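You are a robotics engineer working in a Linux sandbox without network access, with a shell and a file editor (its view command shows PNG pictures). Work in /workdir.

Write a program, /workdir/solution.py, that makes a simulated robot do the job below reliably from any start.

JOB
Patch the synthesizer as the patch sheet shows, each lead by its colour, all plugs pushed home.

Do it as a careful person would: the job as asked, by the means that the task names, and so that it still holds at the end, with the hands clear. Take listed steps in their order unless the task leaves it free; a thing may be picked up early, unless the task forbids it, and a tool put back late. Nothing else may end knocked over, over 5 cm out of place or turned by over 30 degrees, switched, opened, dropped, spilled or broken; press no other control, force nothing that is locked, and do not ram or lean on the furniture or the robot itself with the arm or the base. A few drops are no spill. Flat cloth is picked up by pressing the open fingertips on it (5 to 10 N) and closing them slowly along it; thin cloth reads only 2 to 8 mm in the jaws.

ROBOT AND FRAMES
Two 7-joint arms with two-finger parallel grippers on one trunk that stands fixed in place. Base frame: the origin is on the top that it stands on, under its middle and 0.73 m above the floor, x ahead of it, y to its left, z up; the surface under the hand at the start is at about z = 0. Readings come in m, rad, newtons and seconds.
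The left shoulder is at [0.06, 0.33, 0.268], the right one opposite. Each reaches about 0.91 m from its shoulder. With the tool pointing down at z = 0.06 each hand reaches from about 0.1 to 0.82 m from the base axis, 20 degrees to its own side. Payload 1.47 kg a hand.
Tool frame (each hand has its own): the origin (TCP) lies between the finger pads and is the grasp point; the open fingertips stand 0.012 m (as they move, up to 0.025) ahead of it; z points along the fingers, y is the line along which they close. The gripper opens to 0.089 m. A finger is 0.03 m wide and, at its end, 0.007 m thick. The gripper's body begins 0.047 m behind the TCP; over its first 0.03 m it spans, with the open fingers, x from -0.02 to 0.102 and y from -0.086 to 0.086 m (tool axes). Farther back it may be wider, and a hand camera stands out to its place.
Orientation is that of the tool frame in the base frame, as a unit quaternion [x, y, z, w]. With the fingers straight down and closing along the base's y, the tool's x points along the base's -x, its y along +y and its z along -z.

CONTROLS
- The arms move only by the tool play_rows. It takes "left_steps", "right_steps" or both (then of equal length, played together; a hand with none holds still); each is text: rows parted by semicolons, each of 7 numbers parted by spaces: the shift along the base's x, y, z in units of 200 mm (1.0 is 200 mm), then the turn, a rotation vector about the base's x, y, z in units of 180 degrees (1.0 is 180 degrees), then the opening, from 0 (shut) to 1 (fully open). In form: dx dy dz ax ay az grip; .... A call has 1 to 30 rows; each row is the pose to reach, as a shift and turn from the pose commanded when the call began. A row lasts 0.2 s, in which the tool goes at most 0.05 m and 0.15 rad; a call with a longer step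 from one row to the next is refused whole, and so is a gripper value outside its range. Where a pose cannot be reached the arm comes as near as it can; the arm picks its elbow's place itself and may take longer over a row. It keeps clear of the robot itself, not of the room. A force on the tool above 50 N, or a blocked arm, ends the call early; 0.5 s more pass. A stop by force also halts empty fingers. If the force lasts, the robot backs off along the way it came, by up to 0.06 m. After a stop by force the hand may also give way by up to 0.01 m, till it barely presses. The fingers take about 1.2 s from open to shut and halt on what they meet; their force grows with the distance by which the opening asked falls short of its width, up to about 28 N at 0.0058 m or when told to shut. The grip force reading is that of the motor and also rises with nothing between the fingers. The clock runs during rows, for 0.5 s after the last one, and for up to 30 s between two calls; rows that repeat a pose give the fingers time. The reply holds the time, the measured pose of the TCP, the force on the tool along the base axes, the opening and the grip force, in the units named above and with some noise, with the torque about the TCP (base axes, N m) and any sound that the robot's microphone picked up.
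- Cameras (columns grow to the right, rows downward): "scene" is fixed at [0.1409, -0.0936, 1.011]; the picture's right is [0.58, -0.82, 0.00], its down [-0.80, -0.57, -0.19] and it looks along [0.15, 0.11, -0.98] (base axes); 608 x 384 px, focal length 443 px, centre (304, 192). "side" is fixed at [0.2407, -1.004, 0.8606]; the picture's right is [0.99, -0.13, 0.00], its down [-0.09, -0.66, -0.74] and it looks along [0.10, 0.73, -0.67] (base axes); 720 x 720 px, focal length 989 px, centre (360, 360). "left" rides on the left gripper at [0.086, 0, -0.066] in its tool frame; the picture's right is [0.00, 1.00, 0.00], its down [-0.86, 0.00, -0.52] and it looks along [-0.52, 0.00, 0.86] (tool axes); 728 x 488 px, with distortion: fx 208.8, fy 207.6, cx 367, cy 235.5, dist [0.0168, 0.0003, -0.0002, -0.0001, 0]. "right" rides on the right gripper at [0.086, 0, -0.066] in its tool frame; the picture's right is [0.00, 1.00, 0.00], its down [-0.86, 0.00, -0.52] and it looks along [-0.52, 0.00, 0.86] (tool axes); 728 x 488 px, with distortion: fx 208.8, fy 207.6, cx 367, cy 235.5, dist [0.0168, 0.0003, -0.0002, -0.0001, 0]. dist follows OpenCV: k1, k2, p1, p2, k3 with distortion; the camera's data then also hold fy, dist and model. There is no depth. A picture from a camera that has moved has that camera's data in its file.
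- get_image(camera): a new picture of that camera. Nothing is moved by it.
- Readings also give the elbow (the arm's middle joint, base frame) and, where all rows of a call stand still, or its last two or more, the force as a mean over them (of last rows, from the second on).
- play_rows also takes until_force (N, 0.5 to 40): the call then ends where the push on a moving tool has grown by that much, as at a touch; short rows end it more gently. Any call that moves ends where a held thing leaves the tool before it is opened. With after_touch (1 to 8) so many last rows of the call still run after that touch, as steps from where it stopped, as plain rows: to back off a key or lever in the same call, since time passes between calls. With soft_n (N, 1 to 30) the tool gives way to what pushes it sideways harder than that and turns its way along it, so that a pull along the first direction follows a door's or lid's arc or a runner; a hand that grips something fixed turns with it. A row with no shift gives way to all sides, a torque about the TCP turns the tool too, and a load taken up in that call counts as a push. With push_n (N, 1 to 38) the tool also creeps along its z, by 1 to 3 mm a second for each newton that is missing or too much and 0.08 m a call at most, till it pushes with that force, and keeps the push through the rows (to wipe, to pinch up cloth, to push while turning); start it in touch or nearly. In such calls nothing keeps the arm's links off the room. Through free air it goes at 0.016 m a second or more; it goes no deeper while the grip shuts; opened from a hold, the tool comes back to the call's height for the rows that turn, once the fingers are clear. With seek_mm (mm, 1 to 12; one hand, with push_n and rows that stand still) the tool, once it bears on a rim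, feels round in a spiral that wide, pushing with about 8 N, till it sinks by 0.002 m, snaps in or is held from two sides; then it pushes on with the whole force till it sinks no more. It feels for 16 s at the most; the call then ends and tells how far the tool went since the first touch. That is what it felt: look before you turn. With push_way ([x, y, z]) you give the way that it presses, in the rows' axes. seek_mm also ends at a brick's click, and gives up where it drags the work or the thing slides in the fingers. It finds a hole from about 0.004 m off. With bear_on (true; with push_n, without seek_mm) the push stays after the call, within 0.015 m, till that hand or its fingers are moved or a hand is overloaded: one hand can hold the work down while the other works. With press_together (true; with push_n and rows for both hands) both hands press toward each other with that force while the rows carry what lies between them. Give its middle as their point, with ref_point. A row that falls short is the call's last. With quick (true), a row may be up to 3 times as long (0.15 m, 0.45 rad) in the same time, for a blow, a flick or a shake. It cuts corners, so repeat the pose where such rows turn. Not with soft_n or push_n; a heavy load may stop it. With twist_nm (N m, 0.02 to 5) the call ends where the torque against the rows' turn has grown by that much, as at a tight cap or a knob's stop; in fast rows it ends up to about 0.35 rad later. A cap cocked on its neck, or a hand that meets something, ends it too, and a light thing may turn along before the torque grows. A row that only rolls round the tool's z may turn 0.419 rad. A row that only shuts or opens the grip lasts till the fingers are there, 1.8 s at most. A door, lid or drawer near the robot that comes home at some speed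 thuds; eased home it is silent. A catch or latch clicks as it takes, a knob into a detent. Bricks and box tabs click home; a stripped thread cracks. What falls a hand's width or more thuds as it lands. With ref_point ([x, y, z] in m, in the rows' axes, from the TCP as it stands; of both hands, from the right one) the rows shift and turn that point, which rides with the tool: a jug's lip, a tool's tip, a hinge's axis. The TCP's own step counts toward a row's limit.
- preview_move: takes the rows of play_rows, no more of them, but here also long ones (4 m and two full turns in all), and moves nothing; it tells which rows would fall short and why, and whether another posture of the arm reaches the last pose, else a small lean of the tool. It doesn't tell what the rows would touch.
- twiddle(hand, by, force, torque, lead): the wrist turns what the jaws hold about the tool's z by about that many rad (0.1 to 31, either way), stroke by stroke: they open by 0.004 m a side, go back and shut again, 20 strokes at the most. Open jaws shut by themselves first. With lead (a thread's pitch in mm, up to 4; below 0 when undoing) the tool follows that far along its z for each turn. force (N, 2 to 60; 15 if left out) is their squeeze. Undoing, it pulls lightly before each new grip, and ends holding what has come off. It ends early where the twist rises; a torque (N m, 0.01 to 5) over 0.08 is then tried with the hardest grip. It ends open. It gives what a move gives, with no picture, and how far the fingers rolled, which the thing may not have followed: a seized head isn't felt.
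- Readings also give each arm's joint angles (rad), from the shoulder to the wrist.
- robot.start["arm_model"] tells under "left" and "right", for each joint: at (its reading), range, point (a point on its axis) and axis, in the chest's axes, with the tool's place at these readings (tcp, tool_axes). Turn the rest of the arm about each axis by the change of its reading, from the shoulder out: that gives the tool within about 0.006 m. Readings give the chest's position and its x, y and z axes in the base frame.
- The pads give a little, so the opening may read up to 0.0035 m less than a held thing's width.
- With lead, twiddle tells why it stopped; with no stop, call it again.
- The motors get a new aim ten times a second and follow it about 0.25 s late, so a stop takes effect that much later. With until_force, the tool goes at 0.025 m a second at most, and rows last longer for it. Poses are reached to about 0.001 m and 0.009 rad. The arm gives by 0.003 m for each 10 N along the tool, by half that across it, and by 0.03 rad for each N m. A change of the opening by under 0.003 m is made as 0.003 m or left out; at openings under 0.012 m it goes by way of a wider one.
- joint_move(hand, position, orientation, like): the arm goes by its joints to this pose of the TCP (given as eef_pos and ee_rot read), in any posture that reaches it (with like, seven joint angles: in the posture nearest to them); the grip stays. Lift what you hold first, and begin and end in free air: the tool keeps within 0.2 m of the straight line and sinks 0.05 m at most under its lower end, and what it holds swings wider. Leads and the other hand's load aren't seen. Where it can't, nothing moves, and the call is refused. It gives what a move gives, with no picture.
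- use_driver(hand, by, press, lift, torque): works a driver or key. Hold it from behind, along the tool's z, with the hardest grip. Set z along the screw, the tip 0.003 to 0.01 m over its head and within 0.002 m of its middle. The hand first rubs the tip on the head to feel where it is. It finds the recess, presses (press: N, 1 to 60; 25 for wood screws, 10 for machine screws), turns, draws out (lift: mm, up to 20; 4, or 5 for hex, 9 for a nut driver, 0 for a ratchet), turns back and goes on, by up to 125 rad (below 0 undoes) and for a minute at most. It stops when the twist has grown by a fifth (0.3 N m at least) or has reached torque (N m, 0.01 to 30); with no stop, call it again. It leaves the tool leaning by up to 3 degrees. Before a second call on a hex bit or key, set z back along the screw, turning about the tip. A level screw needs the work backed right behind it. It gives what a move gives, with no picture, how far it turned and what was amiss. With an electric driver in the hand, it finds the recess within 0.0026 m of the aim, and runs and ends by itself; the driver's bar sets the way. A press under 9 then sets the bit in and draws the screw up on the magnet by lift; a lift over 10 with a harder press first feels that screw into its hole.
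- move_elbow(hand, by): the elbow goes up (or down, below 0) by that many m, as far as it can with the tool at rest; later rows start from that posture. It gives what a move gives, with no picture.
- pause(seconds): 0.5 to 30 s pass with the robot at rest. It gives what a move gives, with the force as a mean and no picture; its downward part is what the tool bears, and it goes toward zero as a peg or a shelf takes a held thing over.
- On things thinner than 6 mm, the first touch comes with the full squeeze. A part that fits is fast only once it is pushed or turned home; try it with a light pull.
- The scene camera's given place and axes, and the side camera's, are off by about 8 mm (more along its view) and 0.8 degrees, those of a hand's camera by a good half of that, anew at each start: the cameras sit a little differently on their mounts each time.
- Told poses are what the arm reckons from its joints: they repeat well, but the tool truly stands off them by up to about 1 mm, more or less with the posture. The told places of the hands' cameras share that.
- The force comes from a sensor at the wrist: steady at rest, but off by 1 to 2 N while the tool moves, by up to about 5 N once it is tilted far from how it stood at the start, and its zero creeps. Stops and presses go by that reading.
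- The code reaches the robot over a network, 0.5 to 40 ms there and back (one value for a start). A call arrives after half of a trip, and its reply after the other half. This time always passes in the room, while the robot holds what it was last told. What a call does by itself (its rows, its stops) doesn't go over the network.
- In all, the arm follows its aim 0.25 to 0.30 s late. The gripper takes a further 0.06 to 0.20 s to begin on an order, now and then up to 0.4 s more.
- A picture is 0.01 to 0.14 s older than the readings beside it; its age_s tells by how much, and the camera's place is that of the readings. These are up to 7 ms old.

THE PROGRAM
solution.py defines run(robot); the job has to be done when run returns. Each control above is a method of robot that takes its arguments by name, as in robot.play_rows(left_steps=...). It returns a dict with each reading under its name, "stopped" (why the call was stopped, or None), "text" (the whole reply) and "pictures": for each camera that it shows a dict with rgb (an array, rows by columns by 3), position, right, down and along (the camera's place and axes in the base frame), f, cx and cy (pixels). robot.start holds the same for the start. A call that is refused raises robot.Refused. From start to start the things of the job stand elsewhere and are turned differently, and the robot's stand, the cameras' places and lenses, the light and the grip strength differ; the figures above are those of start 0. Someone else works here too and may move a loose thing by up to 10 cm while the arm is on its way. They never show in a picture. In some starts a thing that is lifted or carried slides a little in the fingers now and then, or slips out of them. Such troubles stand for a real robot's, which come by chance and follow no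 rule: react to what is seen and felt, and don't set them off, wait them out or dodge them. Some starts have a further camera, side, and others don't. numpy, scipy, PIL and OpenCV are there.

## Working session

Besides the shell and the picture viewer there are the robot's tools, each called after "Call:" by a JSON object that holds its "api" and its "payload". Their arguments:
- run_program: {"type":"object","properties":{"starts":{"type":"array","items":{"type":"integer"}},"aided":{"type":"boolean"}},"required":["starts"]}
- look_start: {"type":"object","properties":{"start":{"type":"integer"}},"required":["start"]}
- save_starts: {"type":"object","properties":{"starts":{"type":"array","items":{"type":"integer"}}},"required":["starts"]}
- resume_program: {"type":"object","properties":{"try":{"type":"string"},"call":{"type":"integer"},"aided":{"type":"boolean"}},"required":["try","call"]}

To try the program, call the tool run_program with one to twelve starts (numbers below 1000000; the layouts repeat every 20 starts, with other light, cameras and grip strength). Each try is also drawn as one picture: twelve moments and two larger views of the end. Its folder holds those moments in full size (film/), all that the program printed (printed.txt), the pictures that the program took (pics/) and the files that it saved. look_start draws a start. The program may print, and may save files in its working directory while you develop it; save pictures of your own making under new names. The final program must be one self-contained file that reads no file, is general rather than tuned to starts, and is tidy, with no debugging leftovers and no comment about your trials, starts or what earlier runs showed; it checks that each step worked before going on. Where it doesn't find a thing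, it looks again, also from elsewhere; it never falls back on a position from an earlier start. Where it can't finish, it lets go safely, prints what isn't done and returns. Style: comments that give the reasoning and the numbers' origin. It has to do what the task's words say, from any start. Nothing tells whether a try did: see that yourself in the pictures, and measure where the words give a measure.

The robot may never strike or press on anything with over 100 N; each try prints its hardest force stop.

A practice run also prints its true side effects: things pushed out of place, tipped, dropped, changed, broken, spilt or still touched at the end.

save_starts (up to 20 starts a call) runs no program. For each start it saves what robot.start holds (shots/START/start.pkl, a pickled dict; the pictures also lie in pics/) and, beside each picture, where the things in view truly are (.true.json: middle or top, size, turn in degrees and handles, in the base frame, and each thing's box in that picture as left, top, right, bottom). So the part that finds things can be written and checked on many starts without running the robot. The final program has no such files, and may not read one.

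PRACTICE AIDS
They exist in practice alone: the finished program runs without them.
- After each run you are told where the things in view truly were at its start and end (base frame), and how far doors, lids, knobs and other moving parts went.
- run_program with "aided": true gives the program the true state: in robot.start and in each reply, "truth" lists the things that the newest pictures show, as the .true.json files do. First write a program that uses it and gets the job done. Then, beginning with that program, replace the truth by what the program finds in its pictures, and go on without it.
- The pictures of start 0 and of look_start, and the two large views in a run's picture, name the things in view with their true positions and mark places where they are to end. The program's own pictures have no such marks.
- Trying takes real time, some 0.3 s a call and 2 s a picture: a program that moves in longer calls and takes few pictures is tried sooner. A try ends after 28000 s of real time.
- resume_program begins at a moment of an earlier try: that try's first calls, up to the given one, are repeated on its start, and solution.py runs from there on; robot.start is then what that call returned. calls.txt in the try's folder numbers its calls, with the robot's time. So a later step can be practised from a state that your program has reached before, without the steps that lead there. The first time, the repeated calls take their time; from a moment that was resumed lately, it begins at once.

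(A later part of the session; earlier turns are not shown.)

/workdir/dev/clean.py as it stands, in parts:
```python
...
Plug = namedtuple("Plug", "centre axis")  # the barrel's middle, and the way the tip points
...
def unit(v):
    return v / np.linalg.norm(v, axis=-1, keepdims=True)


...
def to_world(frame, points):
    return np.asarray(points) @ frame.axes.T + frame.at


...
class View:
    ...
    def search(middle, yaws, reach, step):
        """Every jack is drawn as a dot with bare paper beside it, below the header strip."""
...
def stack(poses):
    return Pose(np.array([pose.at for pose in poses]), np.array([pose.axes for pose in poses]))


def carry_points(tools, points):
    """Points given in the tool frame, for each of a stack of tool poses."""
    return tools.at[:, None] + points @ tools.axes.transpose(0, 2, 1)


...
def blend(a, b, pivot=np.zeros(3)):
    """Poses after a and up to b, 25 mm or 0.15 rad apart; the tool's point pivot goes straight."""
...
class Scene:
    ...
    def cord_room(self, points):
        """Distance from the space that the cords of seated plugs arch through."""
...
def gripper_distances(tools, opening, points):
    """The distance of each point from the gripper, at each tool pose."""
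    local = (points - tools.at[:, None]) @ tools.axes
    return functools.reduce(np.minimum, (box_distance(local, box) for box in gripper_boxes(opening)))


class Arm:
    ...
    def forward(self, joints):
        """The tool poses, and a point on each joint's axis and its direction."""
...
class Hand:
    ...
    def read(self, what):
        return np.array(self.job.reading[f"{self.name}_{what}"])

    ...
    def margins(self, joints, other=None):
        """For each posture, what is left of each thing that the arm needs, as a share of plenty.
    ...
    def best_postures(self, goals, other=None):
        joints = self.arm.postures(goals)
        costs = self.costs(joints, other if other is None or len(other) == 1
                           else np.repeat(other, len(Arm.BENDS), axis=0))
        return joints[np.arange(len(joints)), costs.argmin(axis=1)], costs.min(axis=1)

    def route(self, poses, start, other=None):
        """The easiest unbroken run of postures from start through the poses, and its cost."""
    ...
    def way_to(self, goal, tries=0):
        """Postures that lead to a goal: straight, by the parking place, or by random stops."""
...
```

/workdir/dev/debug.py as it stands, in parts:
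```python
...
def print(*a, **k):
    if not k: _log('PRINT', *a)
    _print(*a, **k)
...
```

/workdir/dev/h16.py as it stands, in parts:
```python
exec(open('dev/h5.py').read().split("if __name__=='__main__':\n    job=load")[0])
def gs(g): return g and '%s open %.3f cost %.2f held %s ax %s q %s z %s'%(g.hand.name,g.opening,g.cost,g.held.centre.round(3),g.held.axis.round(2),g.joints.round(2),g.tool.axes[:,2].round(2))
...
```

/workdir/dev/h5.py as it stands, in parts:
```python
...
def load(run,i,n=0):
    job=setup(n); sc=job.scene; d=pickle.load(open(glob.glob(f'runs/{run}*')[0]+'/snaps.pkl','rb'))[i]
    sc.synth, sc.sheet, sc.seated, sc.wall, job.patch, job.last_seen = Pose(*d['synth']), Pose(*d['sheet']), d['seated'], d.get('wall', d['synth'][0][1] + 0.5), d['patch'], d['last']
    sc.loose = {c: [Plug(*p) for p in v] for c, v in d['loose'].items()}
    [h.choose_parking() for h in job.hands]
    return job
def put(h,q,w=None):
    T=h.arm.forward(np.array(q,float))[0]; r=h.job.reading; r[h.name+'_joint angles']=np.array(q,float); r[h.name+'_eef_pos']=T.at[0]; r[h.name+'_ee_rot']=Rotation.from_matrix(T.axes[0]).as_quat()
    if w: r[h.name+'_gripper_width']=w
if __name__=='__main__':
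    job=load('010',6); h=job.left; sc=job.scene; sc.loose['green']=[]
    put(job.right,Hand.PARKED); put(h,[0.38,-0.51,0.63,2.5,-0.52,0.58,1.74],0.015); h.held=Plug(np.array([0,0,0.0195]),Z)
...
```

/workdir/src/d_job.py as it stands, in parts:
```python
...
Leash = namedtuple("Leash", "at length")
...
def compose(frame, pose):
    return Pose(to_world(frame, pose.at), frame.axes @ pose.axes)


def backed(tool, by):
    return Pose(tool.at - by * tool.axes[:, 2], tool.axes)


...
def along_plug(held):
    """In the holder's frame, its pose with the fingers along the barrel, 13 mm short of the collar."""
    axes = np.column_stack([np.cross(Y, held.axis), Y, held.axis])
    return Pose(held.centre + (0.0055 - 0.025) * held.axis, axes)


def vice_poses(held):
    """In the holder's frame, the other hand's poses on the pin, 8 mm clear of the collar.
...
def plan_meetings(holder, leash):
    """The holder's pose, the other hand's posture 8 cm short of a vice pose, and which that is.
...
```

Call:
{"api": "run_program", "payload": {"starts": [2,9,12,5], "aided": true}}

```text
start 2: the program ran to its end; ended at 3178 s after 1870 calls; force stops 0; side effects: none; picture: runs/020_start2/film.png
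truly, at the start (base frame, m): yellow synthesizer lead middle [0.414, -0.296, 0.013]; yellow synthesizer plug middle [0.273, -0.274, 0.017], turned -90.0 degrees; yellow synthesizer plug middle [0.274, -0.318, 0.017], turned -90.0 degrees; green synthesizer lead middle [0.41, 0.229, 0.013]; green synthesizer plug middle [0.269, 0.251, 0.017], turned -90.0 degrees; green synthesizer plug middle [0.27, 0.207, 0.017], turned -90.0 degrees; red synthesizer lead middle [0.415, -0.39, 0.013]; red synthesizer plug middle [0.274, -0.369, 0.017], turned -90.0 degrees; red synthesizer plug middle [0.274, -0.413, 0.017], turned -90.0 degrees; blue synthesizer lead middle [0.411, 0.135, 0.013]; blue synthesizer plug middle [0.27, 0.156, 0.017], turned -90.0 degrees; blue synthesizer plug middle [0.27, 0.112, 0.017], turned -90.0 degrees; desktop synthesizer middle [0.368, -0.081, 0.045], turned -90.0 degrees; synthesizer kit board middle [0.368, -0.081, 0.005], turned -90.0 degrees; patch sheet middle [0.649, -0.054, 0.133], turned -90.0 degrees
truly, at the end (base frame, m): yellow synthesizer lead middle [0.377, -0.094, 0.118]; yellow synthesizer plug middle [0.363, -0.006, 0.076], turned -108.0 degrees; yellow synthesizer plug middle [0.309, -0.206, 0.076], turned -126.0 degrees; green synthesizer lead middle [0.296, -0.158, 0.101]; green synthesizer plug middle [0.364, -0.206, 0.076], turned 73.0 degrees; green synthesizer plug middle [0.308, -0.106, 0.076], turned -110.0 degrees; red synthesizer lead middle [0.296, -0.065, 0.142]; red synthesizer plug middle [0.363, -0.106, 0.076], turned 116.0 degrees; red synthesizer plug middle [0.307, 0.044, 0.076], turned -154.0 degrees; blue synthesizer lead middle [0.384, -0.056, 0.108]; blue synthesizer plug middle [0.362, 0.044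, 0.076], turned 134.0 degrees; blue synthesizer plug middle [0.308, -0.056, 0.076], turned -143.0 degrees
The green plug did not find its jack.
Trouble: the hands find no place to meet.
A cord has caught on the right hand.
The green plug did not find its jack.
Trouble: the green plug does not find its jack.
A cord has tugged at the hand.
A cord has tugged at the hand.
A cord has caught on the right hand.
Trouble: the green plug is not where it was.
Trouble: the right hand did not close on the plug.
A cord has tugged at the hand.
A cord has tugged at the hand.
A cord has tugged at the hand.
Laying the green plug down: the cord is caught.
A cord has caught on the left hand.
Trouble: something lies under the fingers.
The blue plug did not find its jack.
The blue plug did not find its jack.
All four leads are patched.

start 9: the program ran to its end; ended at 1801 s after 1088 calls; force stops 0; side effects: none; picture: runs/020_start9/film.png
truly, at the start (base frame, m): yellow synthesizer lead middle [0.363, -0.208, 0.013]; yellow synthesizer plug middle [0.222, -0.189, 0.017], turned -89.0 degrees; yellow synthesizer plug middle [0.223, -0.233, 0.017], turned -89.0 degrees; green synthesizer lead middle [0.353, 0.316, 0.013]; green synthesizer plug middle [0.212, 0.336, 0.017], turned -89.0 degrees; green synthesizer plug middle [0.213, 0.292, 0.017], turned -89.0 degrees; red synthesizer lead middle [0.365, -0.303, 0.013]; red synthesizer plug middle [0.224, -0.284, 0.017], turned -89.0 degrees; red synthesizer plug middle [0.225, -0.328, 0.017], turned -89.0 degrees; blue synthesizer lead middle [0.355, 0.222, 0.013]; blue synthesizer plug middle [0.214, 0.241, 0.017], turned -89.0 degrees; blue synthesizer plug middle [0.215, 0.197, 0.017], turned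 -89.0 degrees; patch sheet middle [0.595, 0.027, 0.133], turned -90.0 degrees; desktop synthesizer middle [0.314, 0.006, 0.045], turned -89.0 degrees; synthesizer kit board middle [0.314, 0.006, 0.005], turned -89.0 degrees
truly, at the end (base frame, m): yellow synthesizer lead middle [0.338, -0.013, 0.137]; yellow synthesizer plug middle [0.308, 0.081, 0.076], turned -93.0 degrees; yellow synthesizer plug middle [0.257, -0.12, 0.076], turned -147.0 degrees; green synthesizer lead middle [0.35, -0.069, 0.118]; green synthesizer plug middle [0.312, -0.119, 0.076], turned -145.0 degrees; green synthesizer plug middle [0.255, -0.02, 0.076], turned -24.0 degrees; red synthesizer lead middle [0.334, 0.088, 0.124]; red synthesizer plug middle [0.31, -0.019, 0.076], turned -88.0 degrees; red synthesizer plug middle [0.252, 0.13, 0.076], turned 27.0 degrees; blue synthesizer lead middle [0.34, 0.047, 0.134]; blue synthesizer plug middle [0.307, 0.131, 0.076], turned 71.0 degrees; blue synthesizer plug middle [0.254, 0.03, 0.076], turned -23.0 degrees
The blue plug did not find its jack.
The yellow plug did not find its jack.
All four leads are patched.

start 12: the program ran to its end; ended at 2108 s after 1245 calls; force stops 0; side effects: none; picture: runs/020_start12/film.png
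truly, at the start (base frame, m): yellow synthesizer lead middle [0.414, -0.138, 0.013]; yellow synthesizer plug middle [0.274, -0.116, 0.017], turned -90.0 degrees; yellow synthesizer plug middle [0.274, -0.16, 0.017], turned -90.0 degrees; green synthesizer lead middle [0.414, 0.387, 0.013]; green synthesizer plug middle [0.274, 0.409, 0.017], turned -90.0 degrees; green synthesizer plug middle [0.274, 0.365, 0.017], turned -90.0 degrees; red synthesizer lead middle [0.414, -0.233, 0.013]; red synthesizer plug middle [0.274, -0.211, 0.017], turned -90.0 degrees; red synthesizer plug middle [0.274, -0.255, 0.017], turned -90.0 degrees; blue synthesizer lead middle [0.414, 0.292, 0.013]; blue synthesizer plug middle [0.274, 0.314, 0.017], turned -90.0 degrees; blue synthesizer plug middle [0.274, 0.27, 0.017], turned -90.0 degrees; desktop synthesizer middle [0.369, 0.077, 0.045], turned -90.0 degrees; synthesizer kit board middle [0.369, 0.077, 0.005], turned -90.0 degrees; patch sheet middle [0.645, 0.077, 0.133], turned -90.0 degrees
truly, at the end (base frame, m): yellow synthesizer lead middle [0.387, 0.058, 0.117]; yellow synthesizer plug middle [0.365, 0.152, 0.076], turned -103.0 degrees; yellow synthesizer plug middle [0.31, -0.048, 0.076], turned -122.0 degrees; green synthesizer lead middle [0.39, 0.054, 0.128]; green synthesizer plug middle [0.31, 0.052, 0.076], turned -61.0 degrees; green synthesizer plug middle [0.365, -0.048, 0.076], turned -150.0 degrees; red synthesizer lead middle [0.309, 0.158, 0.116]; red synthesizer plug middle [0.364, 0.052, 0.076], turned -86.0 degrees; red synthesizer plug middle [0.31, 0.202, 0.076], turned 154.0 degrees; blue synthesizer lead middle [0.316, 0.162, 0.2]; blue synthesizer plug middle [0.31, 0.102, 0.076], turned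 -76.0 degrees; blue synthesizer plug middle [0.365, 0.202, 0.076], turned -88.0 degrees
A cord has tugged at the hand.
The green plug did not find its jack.
Trouble: the hands find no place to meet.
The green plug did not find its jack.
All four leads are patched.

start 5: the program ran to its end; ended at 1764 s after 1141 calls; force stops 0; side effects: none; picture: runs/020_start5/film.png
truly, at the start (base frame, m): yellow synthesizer lead middle [0.364, -0.188, 0.013]; yellow synthesizer plug middle [0.224, -0.166, 0.017], turned -90.0 degrees; yellow synthesizer plug middle [0.224, -0.21, 0.017], turned -90.0 degrees; green synthesizer lead middle [0.364, 0.337, 0.013]; green synthesizer plug middle [0.223, 0.359, 0.017], turned -90.0 degrees; green synthesizer plug middle [0.223, 0.315, 0.017], turned -90.0 degrees; red synthesizer lead middle [0.364, -0.283, 0.013]; red synthesizer plug middle [0.224, -0.261, 0.017], turned -90.0 degrees; red synthesizer plug middle [0.224, -0.305, 0.017], turned -90.0 degrees; blue synthesizer lead middle [0.364, 0.242, 0.013]; blue synthesizer plug middle [0.223, 0.264, 0.017], turned -90.0 degrees; blue synthesizer plug middle [0.223, 0.22, 0.017], turned -90.0 degrees; patch sheet middle [0.593, 0.039, 0.133], turned -90.0 degrees; desktop synthesizer middle [0.319, 0.027, 0.045], turned -90.0 degrees; synthesizer kit board middle [0.319, 0.027, 0.005], turned -90.0 degrees
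truly, at the end (base frame, m): yellow synthesizer lead middle [0.335, -0.012, 0.163]; yellow synthesizer plug middle [0.314, 0.102, 0.076], turned 104.0 degrees; yellow synthesizer plug middle [0.26, -0.098, 0.076], turned -143.0 degrees; green synthesizer lead middle [0.35, -0.018, 0.153]; green synthesizer plug middle [0.315, -0.098, 0.076], turned -35.0 degrees; green synthesizer plug middle [0.26, 0.002, 0.076], turned -32.0 degrees; red synthesizer lead middle [0.338, 0.102, 0.11]; red synthesizer plug middle [0.315, 0.002, 0.077], turned -82.0 degrees; red synthesizer plug middle [0.26, 0.152, 0.076], turned 14.0 degrees; blue synthesizer lead middle [0.355, 0.075, 0.145]; blue synthesizer plug middle [0.26, 0.052, 0.076], turned -22.0 degrees; blue synthesizer plug middle [0.315, 0.152, 0.076], turned 53.0 degrees
The blue plug did not find its jack.
Trouble: the robot refused a move: it found no way there; nothing moved.
Trouble: the robot refused a move: it found no way there; nothing moved.
All four leads are patched.
```

```bash
cd /workdir; ./sm 020; cat > pk <<'E'
#!/usr/bin/env python3
# pk RUN: the taps of each find_hole
import sys,glob,re
import numpy as np
for d in sorted(glob.glob('/workdir/runs/%s*'%sys.argv[1])):
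    print('==',d.split('/')[-1]); on=False
    for l in open(d+'/log.txt'):
        l=re.sub(r'^\[ *\d+\] *','',l)
        if l.startswith('SNAP'): snap=l.split()[1]
        if l.startswith('find_hole'): on=True; name=l[10:].strip(); T=[]
        elif on and l.startswith('play_'): F=re.search(r'F (\[[^]]*\])',l).group(1); row=re.search(r'row (\d+)',l)
        elif on and l.startswith('probe'):
            c=np.array(re.search(r'c\[([^]]*)\]',l).group(1).split(),float); tr=eval(l[l.index('[('):])
            t=min(tr,key=lambda t:np.linalg.norm(np.array(t[1])-c)); T.append('d%.1f e%s t%d y%d'%((0.1065-c[2])*1e3,((np.array(t[1])-c)*1e3).round().astype(int).tolist(),t[3],t[2]))
        elif on and l.startswith('<- find_hole'): on=False; print(snap,name,l.split()[-1],len(T),T[:3] if len(T)<4 else T[:2]+T[-1:])
E
chmod +x pk; ./pk 020
```

```text
== 020_start12
0@81 red d-r OUT3 s ssnap 
1@185 red g-r regrip SYNTH MOVED 27 [0.002  0.0006 0.    ] 0.0009550116 IN0 s ssnap 
2@358 green d-l "A cord has tugged at the hand." IN3 "The green plug did not find its jack." regrip "Trouble: the hands find no place to meet." lay_down 
3@723 green d-l IN3 "The green plug did not find its jack." regrip SYNTH MOVED 41 [-0.0024 -0.0006  0.    ] -0.001133 IN3 s ssnap 
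4@1011 green g-l regrip OUT5 s x push_home snap 
5@1197 blue g-l draw_out 
6@1281 blue d-l IN2 s ssnap 
7@1416 blue g-r draw_out 
8@1482 blue g-l regrip OUT0 s ssnap 
9@1670 yellow d-r IN5 s ssnap 
10@1812 yellow g-r draw_out 
11@1880 yellow SYNTH MOVED 86 [0.002  0.0006 0.    ] -0.002085617 g-r regrip OUT1 s ssnap inspect "All four leads are patched." END 
== 020_start2
0@99 red d-r OUT3 s x push_home snap 
1@233 red g-r regrip IN0 s s push_home snap 
2@405 green d-r IN3 "The green plug did not find its jack." regrip "Trouble: the hands find no place to meet." lay_down 
3@705 green d-r IN3 s ssnap "A cord has caught on the right hand." 
4@850 green g-r regrip OUT5 "The green plug did not find its jack." regrip OUT5 "Trouble: the green plug does not find its jack." lay_down "A cord has tugged at the hand." "A cord has tugged at the hand." "A cord has caught on the right hand." thud 
5@1332 green g-r "Trouble: the green plug is not where it was." 
6@1395 green g-r regrip "Trouble: the right hand did not close on the plug." lay_down "A cord has tugged at the hand." "A cord has tugged at the hand." "A cord has tugged at the hand." "Laying the green plug down: the cord is caught." "A cord has caught on the left hand." 
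7@1577 green g-l "Trouble: something lies under the fingers." 
8@1637 green g-l draw_out lay_down 
9@1750 green g-r regrip OUT5 s ssnap 
10@1956 blue d-r OUT0 "The blue plug did not find its jack." regrip OUT0 s s push_home snap 
11@2257 blue g-l regrip IN2 "The blue plug did not find its jack." regrip IN2 s x push_home snap 
12@2656 yellow g-r regrip IN5 s ssnap 
13@2835 yellow g-l draw_out 
14@2925 yellow g-l regrip OUT1 s x push_home snap inspect "All four leads are patched." END 
== 020_start5
0@85 red d-r OUT3 s ssnap 
1@238 red g-r regrip IN0 s ssnap 
2@436 green d-l IN3 s ssnap 
3@553 green g-r regrip OUT5 s s push_home snap 
4@767 blue d-l IN2 "The blue plug did not find its jack." regrip IN2 s ssnap 
5@1058 blue g-r regrip OUT0 s x push_home snap 
6@1282 yellow SYNTH MOVED 58 [0.0019 0.0008 0.    ] -0.000242236 d-r IN5 s ssnap 
7@1438 yellow g-l draw_out 
8@1503 yellow REFUSED "Trouble: the robot refused a move: it found no way there; nothing moved." 
9@1506 yellow REFUSED "Trouble: the robot refused a move: it found no way there; nothing moved." 
10@1509 yellow g-l regrip SYNTH MOVED 75 [-0.0019 -0.0015  0.    ] -0.000223 OUT1 s ssnap inspect "All four leads are patched." END 
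== 020_start9
0@75 red d-r OUT3 s ssnap 
1@198 red g-r regrip IN0 s x push_home snap 
2@400 green d-l IN3 s ssnap 
3@526 green g-l regrip OUT5 s ssnap 
4@695 blue d-l OUT0 s ssnap 
5@849 blue g-l regrip IN2 "The blue plug did not find its jack." regrip IN2 s ssnap 
6@1191 yellow d-r IN5 "The yellow plug did not find its jack." regrip IN5 s ssnap 
7@1483 yellow g-l draw_out 
8@1563 yellow g-r regrip OUT1 s s push_home snap inspect "All four leads are patched." END 
== 020_start12
0 ('OUT', 3) True 1 ['d7.6 e[0, 0, -2] t1 y-89']
1 ('IN', 0) True 3 ['d-1.0 e[-1, 0, -4] t0 y149', 'd-2.7 e[0, -1, -3] t1 y149', 'd7.7 e[-1, 0, -3] t0 y150']
2 ('IN', 3) False 23 ['d-1.6 e[0, 1, -2] t0 y-160', 'd-2.1 e[0, 1, -3] t1 y-160', 'd-2.2 e[0, 1, -3] t1 y-160']
3 ('IN', 3) False 23 ['d-0.4 e[0, 0, -3] t0 y-99', 'd3.1 e[0, -1, -2] t0 y-99', 'd-2.3 e[0, -1, -3] t0 y-99']
3 ('IN', 3) True 1 ['d7.4 e[1, 0, -3] t0 y-60']
4 ('OUT', 5) True 1 ['d6.6 e[-1, 0, -5] t0 y-155']
6 ('IN', 2) True 3 ['d-2.5 e[-1, -1, -4] t1 y-81', 'd-3.2 e[-1, -1, -4] t1 y-81', 'd7.0 e[-1, -1, -5] t1 y-81']
8 ('OUT', 0) True 1 ['d7.8 e[0, 0, -4] t0 y-90']
9 ('IN', 5) True 11 ['d-0.8 e[0, -1, -3] t0 y-120', 'd-2.4 e[-1, 0, -3] t1 y-121', 'd6.1 e[0, 0, -3] t1 y-121']
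11 ('OUT', 1) True 5 ['d-2.6 e[0, 1, -4] t0 y-106', 'd-3.1 e[0, 1, -4] t0 y-106', 'd6.9 e[1, 1, -4] t0 y-106']
== 020_start2
0 ('OUT', 3) True 1 ['d8.7 e[0, -1, -2] t0 y92']
1 ('IN', 0) True 1 ['d8.1 e[0, 0, -2] t0 y-158']
2 ('IN', 3) False 23 ['d-0.5 e[0, -1, -2] t11 y-106', 'd-0.8 e[-1, -1, -2] t11 y-106', 'd0.6 e[0, 0, -2] t9 y-102']
3 ('IN', 3) True 3 ['d0.1 e[0, -1, -3] t2 y-123', 'd-2.1 e[0, -1, -3] t2 y-123', 'd6.7 e[1, 0, -3] t2 y-123']
4 ('OUT', 5) False 23 ['d-1.0 e[-1, -1, -3] t2 y151', 'd-1.3 e[-1, -1, -3] t2 y151', 'd-2.3 e[0, 0, -3] t2 y151']
4 ('OUT', 5) False 23 ['d1.3 e[0, 0, -3] t0 y61', 'd-1.0 e[0, 1, -3] t1 y62', 'd-2.4 e[0, 1, -3] t4 y64']
9 ('OUT', 5) True 7 ['d4.3 e[-1, 0, -2] t1 y71', 'd0.7 e[0, 0, -2] t1 y70', 'd8.2 e[1, 0, -2] t1 y71']
10 ('OUT', 0) False 23 ['d2.3 e[0, 0, -2] t1 y-169', 'd-0.9 e[0, 0, -2] t0 y-168', 'd-1.1 e[-1, 1, -2] t4 y-168']
10 ('OUT', 0) True 1 ['d8.3 e[0, 0, -2] t0 y132']
11 ('IN', 2) False 23 ['d2.0 e[0, 0, -1] t3 y-171', 'd0.0 e[0, 0, -1] t3 y-171', 'd-0.3 e[0, -1, -1] t3 y-170']
11 ('IN', 2) True 3 ['d2.0 e[0, 0, -1] t2 y-148', 'd0.1 e[0, 0, 0] t3 y-148', 'd7.8 e[1, 1, -1] t2 y-147']
12 ('IN', 5) True 1 ['d8.3 e[1, -1, -1] t1 y-126']
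14 ('OUT', 1) True 1 ['d8.3 e[1, 1, -2] t1 y-107']
== 020_start5
0 ('OUT', 3) True 11 ['d2.1 e[0, 1, 0] t0 y-89', 'd0.4 e[0, 0, 0] t0 y-89', 'd8.3 e[0, 0, 0] t1 y-89']
1 ('IN', 0) True 10 ['d-0.6 e[0, 2, -2] t1 y20', 'd-0.9 e[0, 2, -1] t1 y20', 'd8.1 e[0, 2, -1] t1 y20']
2 ('IN', 3) True 3 ['d-1.5 e[0, -1, -4] t1 y-26', 'd-2.9 e[0, -1, -3] t1 y-26', 'd7.4 e[0, -1, -3] t1 y-27']
3 ('OUT', 5) True 9 ['d-0.4 e[1, 1, -2] t1 y-41', 'd0.4 e[1, 1, -2] t1 y-41', 'd7.6 e[2, 1, -2] t0 y-41']
4 ('IN', 2) False 23 ['d-0.8 e[-1, 0, -2] t0 y-86', 'd-1.7 e[-1, 0, -2] t0 y-86', 'd0.3 e[-2, -1, -2] t4 y-84']
4 ('IN', 2) True 2 ['d2.6 e[2, 1, -2] t1 y-23', 'd8.1 e[2, 1, -2] t0 y-23']
5 ('OUT', 0) True 10 ['d-1.9 e[2, 1, -3] t0 y49', 'd-2.1 e[1, 2, -3] t0 y49', 'd6.5 e[1, 2, -3] t0 y49']
6 ('IN', 5) True 11 ['d0.2 e[0, 0, -2] t1 y-141', 'd-1.2 e[0, 1, -2] t0 y-141', 'd8.4 e[-1, 0, -2] t2 y-141']
10 ('OUT', 1) True 9 ['d1.0 e[0, 1, -2] t0 y104', 'd0.4 e[1, 0, -2] t1 y104', 'd8.6 e[0, 1, -2] t0 y104']
== 020_start9
0 ('OUT', 3) True 1 ['d7.8 e[0, 0, -2] t0 y-91']
1 ('IN', 0) True 3 ['d0.2 e[0, 0, -2] t3 y33', 'd-1.4 e[0, 1, -2] t3 y33', 'd7.7 e[0, 0, -2] t3 y33']
2 ('IN', 3) True 1 ['d7.6 e[0, 0, -3] t1 y-24']
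3 ('OUT', 5) True 1 ['d7.8 e[0, 0, -3] t0 y-151']
4 ('OUT', 0) True 3 ['d-0.6 e[0, -1, -2] t1 y72', 'd-1.8 e[0, -1, -2] t1 y72', 'd7.8 e[1, 0, -3] t1 y72']
5 ('IN', 2) False 23 ['d-2.8 e[0, 2, -6] t1 y-50', 'd-3.9 e[0, 2, -6] t1 y-50', 'd-1.2 e[1, 3, -6] t5 y-45']
5 ('IN', 2) True 2 ['d-2.2 e[0, -1, -5] t0 y-25', 'd5.9 e[0, -1, -5] t0 y-24']
6 ('IN', 5) False 23 ['d0.5 e[-1, 1, -2] t0 y-120', 'd-0.9 e[0, 0, -2] t0 y-119', 'd-1.8 e[0, 1, -2] t1 y-120']
6 ('IN', 5) True 1 ['d7.3 e[0, 1, -2] t0 y-149']
8 ('OUT', 1) True 1 ['d8.4 e[0, 0, -1] t0 y-92']
```

```bash
cd /workdir; ./sg 020_start12 2 . 150 | sed -E "s/\['(stops so far|hardest press|head pan).*//" | awk '/^regrip/{p=1} p' | head -30;  ./sg 020_start12 2 "choose_direct [0-9]" 250; ./sg 020_start5 8 "REFUSED|joint|play" 330 | sed -E "s/([0-9]\.[0-9]{3})[0-9]+/\1/g" | tail -3
```

```text
regrip green
play_ r #303 t610 [0.5604, -0.3296, 0.5726] q [-0. -0.45 0. 1.95 0. 0.7 -2.3 ] F [-0.6, 0.3, 0.1] w 0.0401 
play_ l #304 t615 [0.3048, 0.0655, 0.215] q [ 0.2 -0.76 0.52 2.79 0.94 0.79 1.98] F [-0.3, 0.0, -1.0] w 0.0152 3.5 
play_ l #305 t618 [0.3124, 0.088, 0.2545] q [ 0.11 -0.78 0.36 2.7 0.88 1.03 2.15] F [-0.2, -0.1, -0.9] w 0.0152 3.5 
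joint l #306 t620 [0.3127, 0.0879, 0.2546] q [ 0.52 -0.73 0.03 2.74 0.62 0.85 2.35] F [-0.4, 0.1, -0.9] w 0.0152 
play_ l #307 t622 [0.3273, 0.1323, 0.2448] q [ 0.4 -0.66 -0.17 2.73 0.76 1.02 2.51] F [-0.4, -0.2, -1.0] w 0.0152 3.5 
play_ l #308 t625 [0.35, 0.1762, 0.2297] q [ 0.3 -0.5 -0.37 2.7 0.89 1.18 2.67] F [-0.7, 0.0, -1.1] w 0.0152 3.5 
joint l #309 t626 [0.3499, 0.176, 0.2292] q [-0.12 -0.46 0. 2.69 1.01 1.32 2.58] F [-0.5, 0.1, -1.2] w 0.0152 
play_ l #310 t628 [0.3498, 0.1759, 0.2521] q [-0.12 -0.5 -0. 2.66 0.99 1.36 2.64] F [-0.5, 0.1, -1.2] w 0.0152 3.5 
play_ l #311 t636 [0.3532, 0.1799, 0.2318] q [-0.09 -0.3 -0.1 2.62 1.02 1.45 2.09] F [-0.6, 0.0, -1.2] w 0.0152 3.5 
play_ l #312 t637 [0.3516, 0.1797, 0.2394] q [-0.09 -0.32 -0.11 2.62 1.02 1.47 2.09] F [-0.7, 0.1, -1.5] w 0.0152 3.5 
play_ l #313 t643 [0.281, 0.1752, 0.23] q [-0.18 -0.78 0. 2.9 0.96 1.42 2.66] F [-0.3, 0.0, -1.2] w 0.0152 3.5 
play_ l #314 t645 [0.28, 0.1759, 0.2517] q [-0.18 -0.82 -0. 2.86 0.94 1.47 2.71] F [-0.4, 0.2, -1.1] w 0.0152 3.5 
play_ l #315 t653 [0.3452, 0.1758, 0.231] q [-0.12 -0.65 -0.04 2.91 1.25 1.22 2.25] F [-0.3, 0.4, -1.6] w 0.0152 3.5 
play_ l #316 t655 [0.3454, 0.1756, 0.2397] q [-0.13 -0.67 -0.03 2.89 1.23 1.23 2.29] F [-0.6, 0.3, -1.6] w 0.0152 3.5 
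play_ l #317 t661 [0.3524, 0.1753, 0.24] q [-0.12 -0.46 0.08 2.59 0.87 1.33 2.44] F [-0.3, 0.2, -1.0] w 0.0152 3.5 
play_ l #318 t663 [0.3538, 0.1749, 0.2649] q [-0.11 -0.42 0.11 2.45 0.74 1.43 2.55] F [-0.3, -0.3, -0.8] w 0.0152 3.5 
play_ l #319 t671 [0.356, 0.1173, 0.2338] q [-0.04 -0.25 0.15 2.45 0.93 1.38 2.52] F [-0.6, 0.0, -0.8] w 0.0152 3.5 
play_ l #320 t674 [0.3568, 0.0978, 0.2519] q [-0.03 -0.23 0.16 2.42 0.98 1.43 2.55] F [-0.6, -0.1, -1.1] w 0.0152 3.5 
<- regrip TROUBLE the hands find no place to meet 
<- insert TROUBLE the hands find no place to meet [('y', [0.274, -0.116, 0.017], -90.0, 90), ('y', [0.273, -0.16, 0.017], -90.0, 90), ('g', [0.226, 0.
<- plug_in TROUBLE the hands find no place to meet 
PRINT Trouble: the hands find no place to meet.
let_go green
let_go green
lay_down green
play_ l #321 t681 [0.3522, 0.1552, 0.2363] q [-0.06 -0.16 0.15 2.29 0.66 1.53 2.65] F [-0.6, -0.3, -0.8] w 0.0152 3.5 
play_ l #322 t685 [0.3472, 0.229, 0.238] q [-0.08 -0.09 0.17 2.13 0.3 1.7 2.76] F [-0.4, -0.5, -0.4] w 0.0152 3.5 
play_ l #323 t689 [0.3428, 0.3001, 0.2585] q [-0.06 -0.02 0.19 2.01 -0.03 1.88 2.8 ] F [-0.5, -0.8, -0.5] w 0.0152 3.5 
play_ l #324 t693 [0.3394, 0.3543, 0.2615] q [-0.04 0.01 0.21 2.02 -0.28 1.93 2.81] F [-0.5, -0.8, -0.5] w 0.0152 3.5 
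<- choose_direct 8.7s ('left c[0.2756 0.3643 0.0165] ax[-1. -0.009 0. ] open 0.030 cost 1.09 held [-0.0103 0. 0.0211] [0.5 0. 0.87] q [ 0.51 0.62 -0.6 2.15 0.18 1.53 2.85]', ('IN', 3))
REFUSED joint_move {'hand': 'left', 'position': [0.309, -0.246, 0.273], 'orientation': [-0.187, 0.973, -0.127, 0.021], 'like': [1.089, 0.322, 0.082, 1.577, -0.016, 0.983
play_ l #771 t1506 [0.194, -0.204, 0.134] q [ 1.23 0.36 0.09 1.85 0. 0.92 -1.65] F [0.8, -0.4, -0.1] w 0.020 3 ['left hand out of reach, approached as far as the arm can: row 1 (row 1: the arm would meet the other arm; short by 0.007 m and 0.0 rad)']
play_ l #772 t1506 [0.194, -0.204, 0.134] q [ 1.23 0.36 0.09 1.85 0. 0.92 -1.65] F [0.9, -0.4, -0.2] w 0.020 3 ['left hand out of reach, approached as far as the arm can: row 1 (row 1: the arm would meet the other arm; short by 0.016 m and 0.0 rad)']
```

```bash
cd /workdir; (./sg 020_start5 7 . 250 | tail -12; ./sg 020_start5 8 . 250 | head -5; ./sg 020_start5 9 . 250 | head -4;  ./sg 020_start5 10 . 200 | head -6) | sed -E "s/([0-9]\.[0-9]{3})[0-9]+/\1/g; s/left hand out of reach, approached as far as the arm can//; s/F \[[^]]*\]//" | cut -c1-190
```

```text
play_ l #761 t1488 [0.194, -0.154, 0.035] q [ 1.25 0.41 0.04 2.12 0.03 0.62 -1.7 ]  w 0.022 
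play_ l #762 t1489 [0.194, -0.154, 0.035] q [ 1.25 0.41 0.04 2.12 0.03 0.62 -1.7 ]  w 0.006 
<- take 8.7s c[ 0.223 -0.149 0.017] ax[-0.968 -0.17 -0.183]
TRUTH [('y', [0.222, -0.15, 0.017], -165.0, 82), ('y', [0.26, -0.098, 0.076], -143.0, 1)]
draw_out yellow
play_ l #763 t1493 [0.194, -0.203, 0.057] q [ 1.26 0.49 0.06 1.91 0.01 0.74 -1.66]  w 0.006 3.5 
play_ l #764 t1496 [0.194, -0.204, 0.035] q [ 1.26 0.53 0.06 1.91 0. 0.7 -1.66]  w 0.006 3 [r13 TOUCH']
play_ l #765 t1497 [0.194, -0.204, 0.035] q [ 1.26 0.53 0.06 1.91 0. 0.7 -1.66]  w 0.020 
play_ l #766 t1502 [0.194, -0.204, 0.133] q [ 1.23 0.36 0.09 1.85 0. 0.92 -1.65]  w 0.020 3 
play_ l #767 t1502 [0.194, -0.204, 0.134] q [ 1.23 0.36 0.09 1.85 0. 0.92 -1.65]  w 0.020 3 [': row 1 (row 1: the arm would meet the other arm; short by 0.009 m and 0.0 rad
play_ l #768 t1503 [0.194, -0.204, 0.133] q [ 1.23 0.36 0.09 1.85 0. 0.92 -1.65]  w 0.020 3 [': row 1 (row 1: the arm would meet the other arm; short by 0.014 m and 0.0 ra
TRUTH [('y', [0.219, -0.193, 0.017], 179.0, 82), ('y', [0.26, -0.098, 0.076], -143.0, 0)]
SNAP 8 clock 1503.3
plug_in yellow
play_ l #769 t1504 [0.194, -0.204, 0.133] q [ 1.23 0.36 0.09 1.85 0. 0.92 -1.65]  w 0.020 3 [': row 1 (row 1: the arm would meet the other arm; short by 0.007 m and 0.0 rad
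play_ l #770 t1505 [0.194, -0.204, 0.134] q [ 1.23 0.36 0.09 1.85 0. 0.92 -1.65]  w 0.020 3 [': row 1 (row 1: the arm would meet the other arm; short by 0.016 m and 0.0 rad)
REFUSED joint_move {'hand': 'left', 'position': [0.309, -0.246, 0.273], 'orientation': [-0.187, 0.973, -0.127, 0.021], 'like': [1.089, 0.322
SNAP 9 clock 1506.3
plug_in yellow
play_ l #773 t1507 [0.194, -0.204, 0.133] q [ 1.23 0.36 0.09 1.85 0. 0.92 -1.65]  w 0.020 3 [': row 1 (row 1: the arm would meet the other arm; short by 0.007 m and 0.0 ra
play_ l #774 t1508 [0.194, -0.204, 0.133] q [ 1.23 0.36 0.09 1.85 0. 0.92 -1.65]  w 0.020 3 [': row 1 (row 1: the arm would meet the other arm; short by 0.016 m and 0.0 ra
SNAP 10 clock 1509.4
plug_in yellow
play_ l #777 t1510 [0.194, -0.204, 0.134] q [ 1.23 0.36 0.09 1.85 0. 0.92 -1.65]  w 0.020 3 [': row 1 (row 1: the arm woul
play_ l #778 t1511 [0.194, -0.204, 0.134] q [ 1.23 0.36 0.09 1.85 0. 0.92 -1.65]  w 0.020 3 [': row 1 (row 1: the arm would
joint l #779 t1512 [0.537, 0.006, 0.424] q [ 0.92 -0.04 -0.29 1.73 -0.1 0.93 -2.07] dq0.12  w 0.020 
joint l #780 t1515 [0.575, 0.276, 0.547] q [ 0.21 -0.38 -0.09 1.91 -0.03 0.74 -2.25]  w 0.020 
```

```bash
cd /workdir; cat > dev/h18.py <<'E'
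exec(open('dev/h5.py').read().split("if __name__=='__main__':\n    job=load")[0])
job=load('020_start12',2,12); sc=job.scene; h=job.left; v=job.right
put(v,v.parked,0.04); put(h,[-0.12,-0.5,0,2.66,0.99,1.36,2.64],0.015); h.held=Plug(np.array([-0.0103,0,0.0211]),unit(np.array([0.5,0,0.87])))
leash=Leash(np.array([0.226,0.36,0.017]),0.285)
M=plan_meetings(h,leash)
for tool,waiting,choice in M[:24:2]:
    q,c=h.best_postures(stack([tool])); put(h,q[0])
    on_pin = compose(h.pose, vice_poses(h.held)[choice])
    closing, cost = v.route(blend(backed(on_pin, 0.08), on_pin), waiting)
    swing = blend(h.pose, compose(h.pose, along_plug(h.held)), h.held.centre)
    r=h.route(swing, h.joints, closing[-1:]); r0=h.route(swing, h.joints)
    print(tool.at.round(2),q[0].round(1),'closing %.1f swing %.1f %.1f'%(cost,r[1],r0[1]),v.way_to(waiting,60) is not None, v.margins(closing[-1:]).round(1), gripper_distances(v.arm.forward(waiting)[0],0.04,to_world(h.pose,h.outline)).min().round(3), sc.cord_room(carry_points(v.arm.forward(waiting)[0],v.outline)).min().round(3))
E
python3 dev/h18.py
```

```text
[0.29 0.18 0.25] [-0.1 -0.5 -0.   2.6  0.8  1.6  2.5] closing 0.3 swing 0.0 0.0 False [[6.2 6.5 2.  3.4 1.6 1.3 0.8]] 0.053 -0.009
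[0.28 0.18 0.24] [-0.3 -0.6 -0.   2.8  1.   1.6  2.1] closing 0.0 swing 0.0 0.0 False [[6.7 6.9 1.8 3.  1.6 3.  1.3]] 0.053 -0.006
[0.28 0.18 0.25] [-0.2 -0.8 -0.   2.9  0.9  1.5  2.7] closing 0.0 swing 0.1 0.1 False [[6.5 7.  2.6 4.1 1.6 2.5 1.5]] 0.053 -0.009
[0.28 0.18 0.25] [-0.2 -0.9 -0.   2.9  0.9  1.4  2.2] closing 0.4 swing 0.0 0.0 False [[6.1 6.4 1.6 3.1 1.6 3.2 0.8]] 0.053 -0.018
[0.36 0.17 0.26] [ 0.  -0.  -0.   2.2  0.7  1.7  2.8] closing 0.0 swing 0.0 0.0 False [[7.1 6.5 2.5 5.4 1.6 2.1 1.3]] 0.053 -0.019
[0.36 0.17 0.26] [-0.4 -0.3  0.3  2.4  0.9  1.6  2.9] closing 0.0 swing 0.1 0.1 False [[7.3 6.2 2.9 5.3 1.6 3.6 2.3]] 0.053 -0.019
[0.35 0.18 0.25] [-0.2 -0.6 -0.   2.8  1.2  1.4  1.7] closing 0.0 swing 0.0 0.0 False [[7.2 6.5 2.4 4.2 1.6 3.8 1.1]] 0.053 -0.022
[0.35 0.18 0.27] [ 0.  -0.4 -0.   2.4  0.7  1.4  2.6] closing 1.4 swing 0.0 0.0 False [[7.9 6.3 1.7 5.1 1.6 3.9 0.4]] 0.053 -0.022
[0.35 0.18 0.25] [-0.1 -0.5 -0.   2.7  0.9  1.3  2.2] closing 1.3 swing 0.0 0.0 False [[6.7 6.  3.1 4.7 1.6 3.7 0.4]] 0.053 -0.018
[0.29 0.1  0.25] [ 0.2 -0.5 -0.   2.6  1.   1.4  2.6] closing 0.2 swing 0.0 0.0 False [[3.5 6.6 2.6 3.3 1.6 1.1 0.9]] 0.053 -0.009
[0.28 0.17 0.27] [-0.4 -1.   0.3  2.8  1.   1.6  2.8] closing 0.0 swing 0.2 0.2 False [[6.4 6.2 2.1 3.8 1.6 3.1 0.9]] 0.053 -0.022
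[0.36 0.17 0.27] [-0.2 -0.2  0.3  2.2  0.6  1.6  2.9] closing 0.0 swing 0.3 0.3 False [[7.1 5.6 2.5 5.1 1.6 3.8 1. ]] 0.053 -0.032
```

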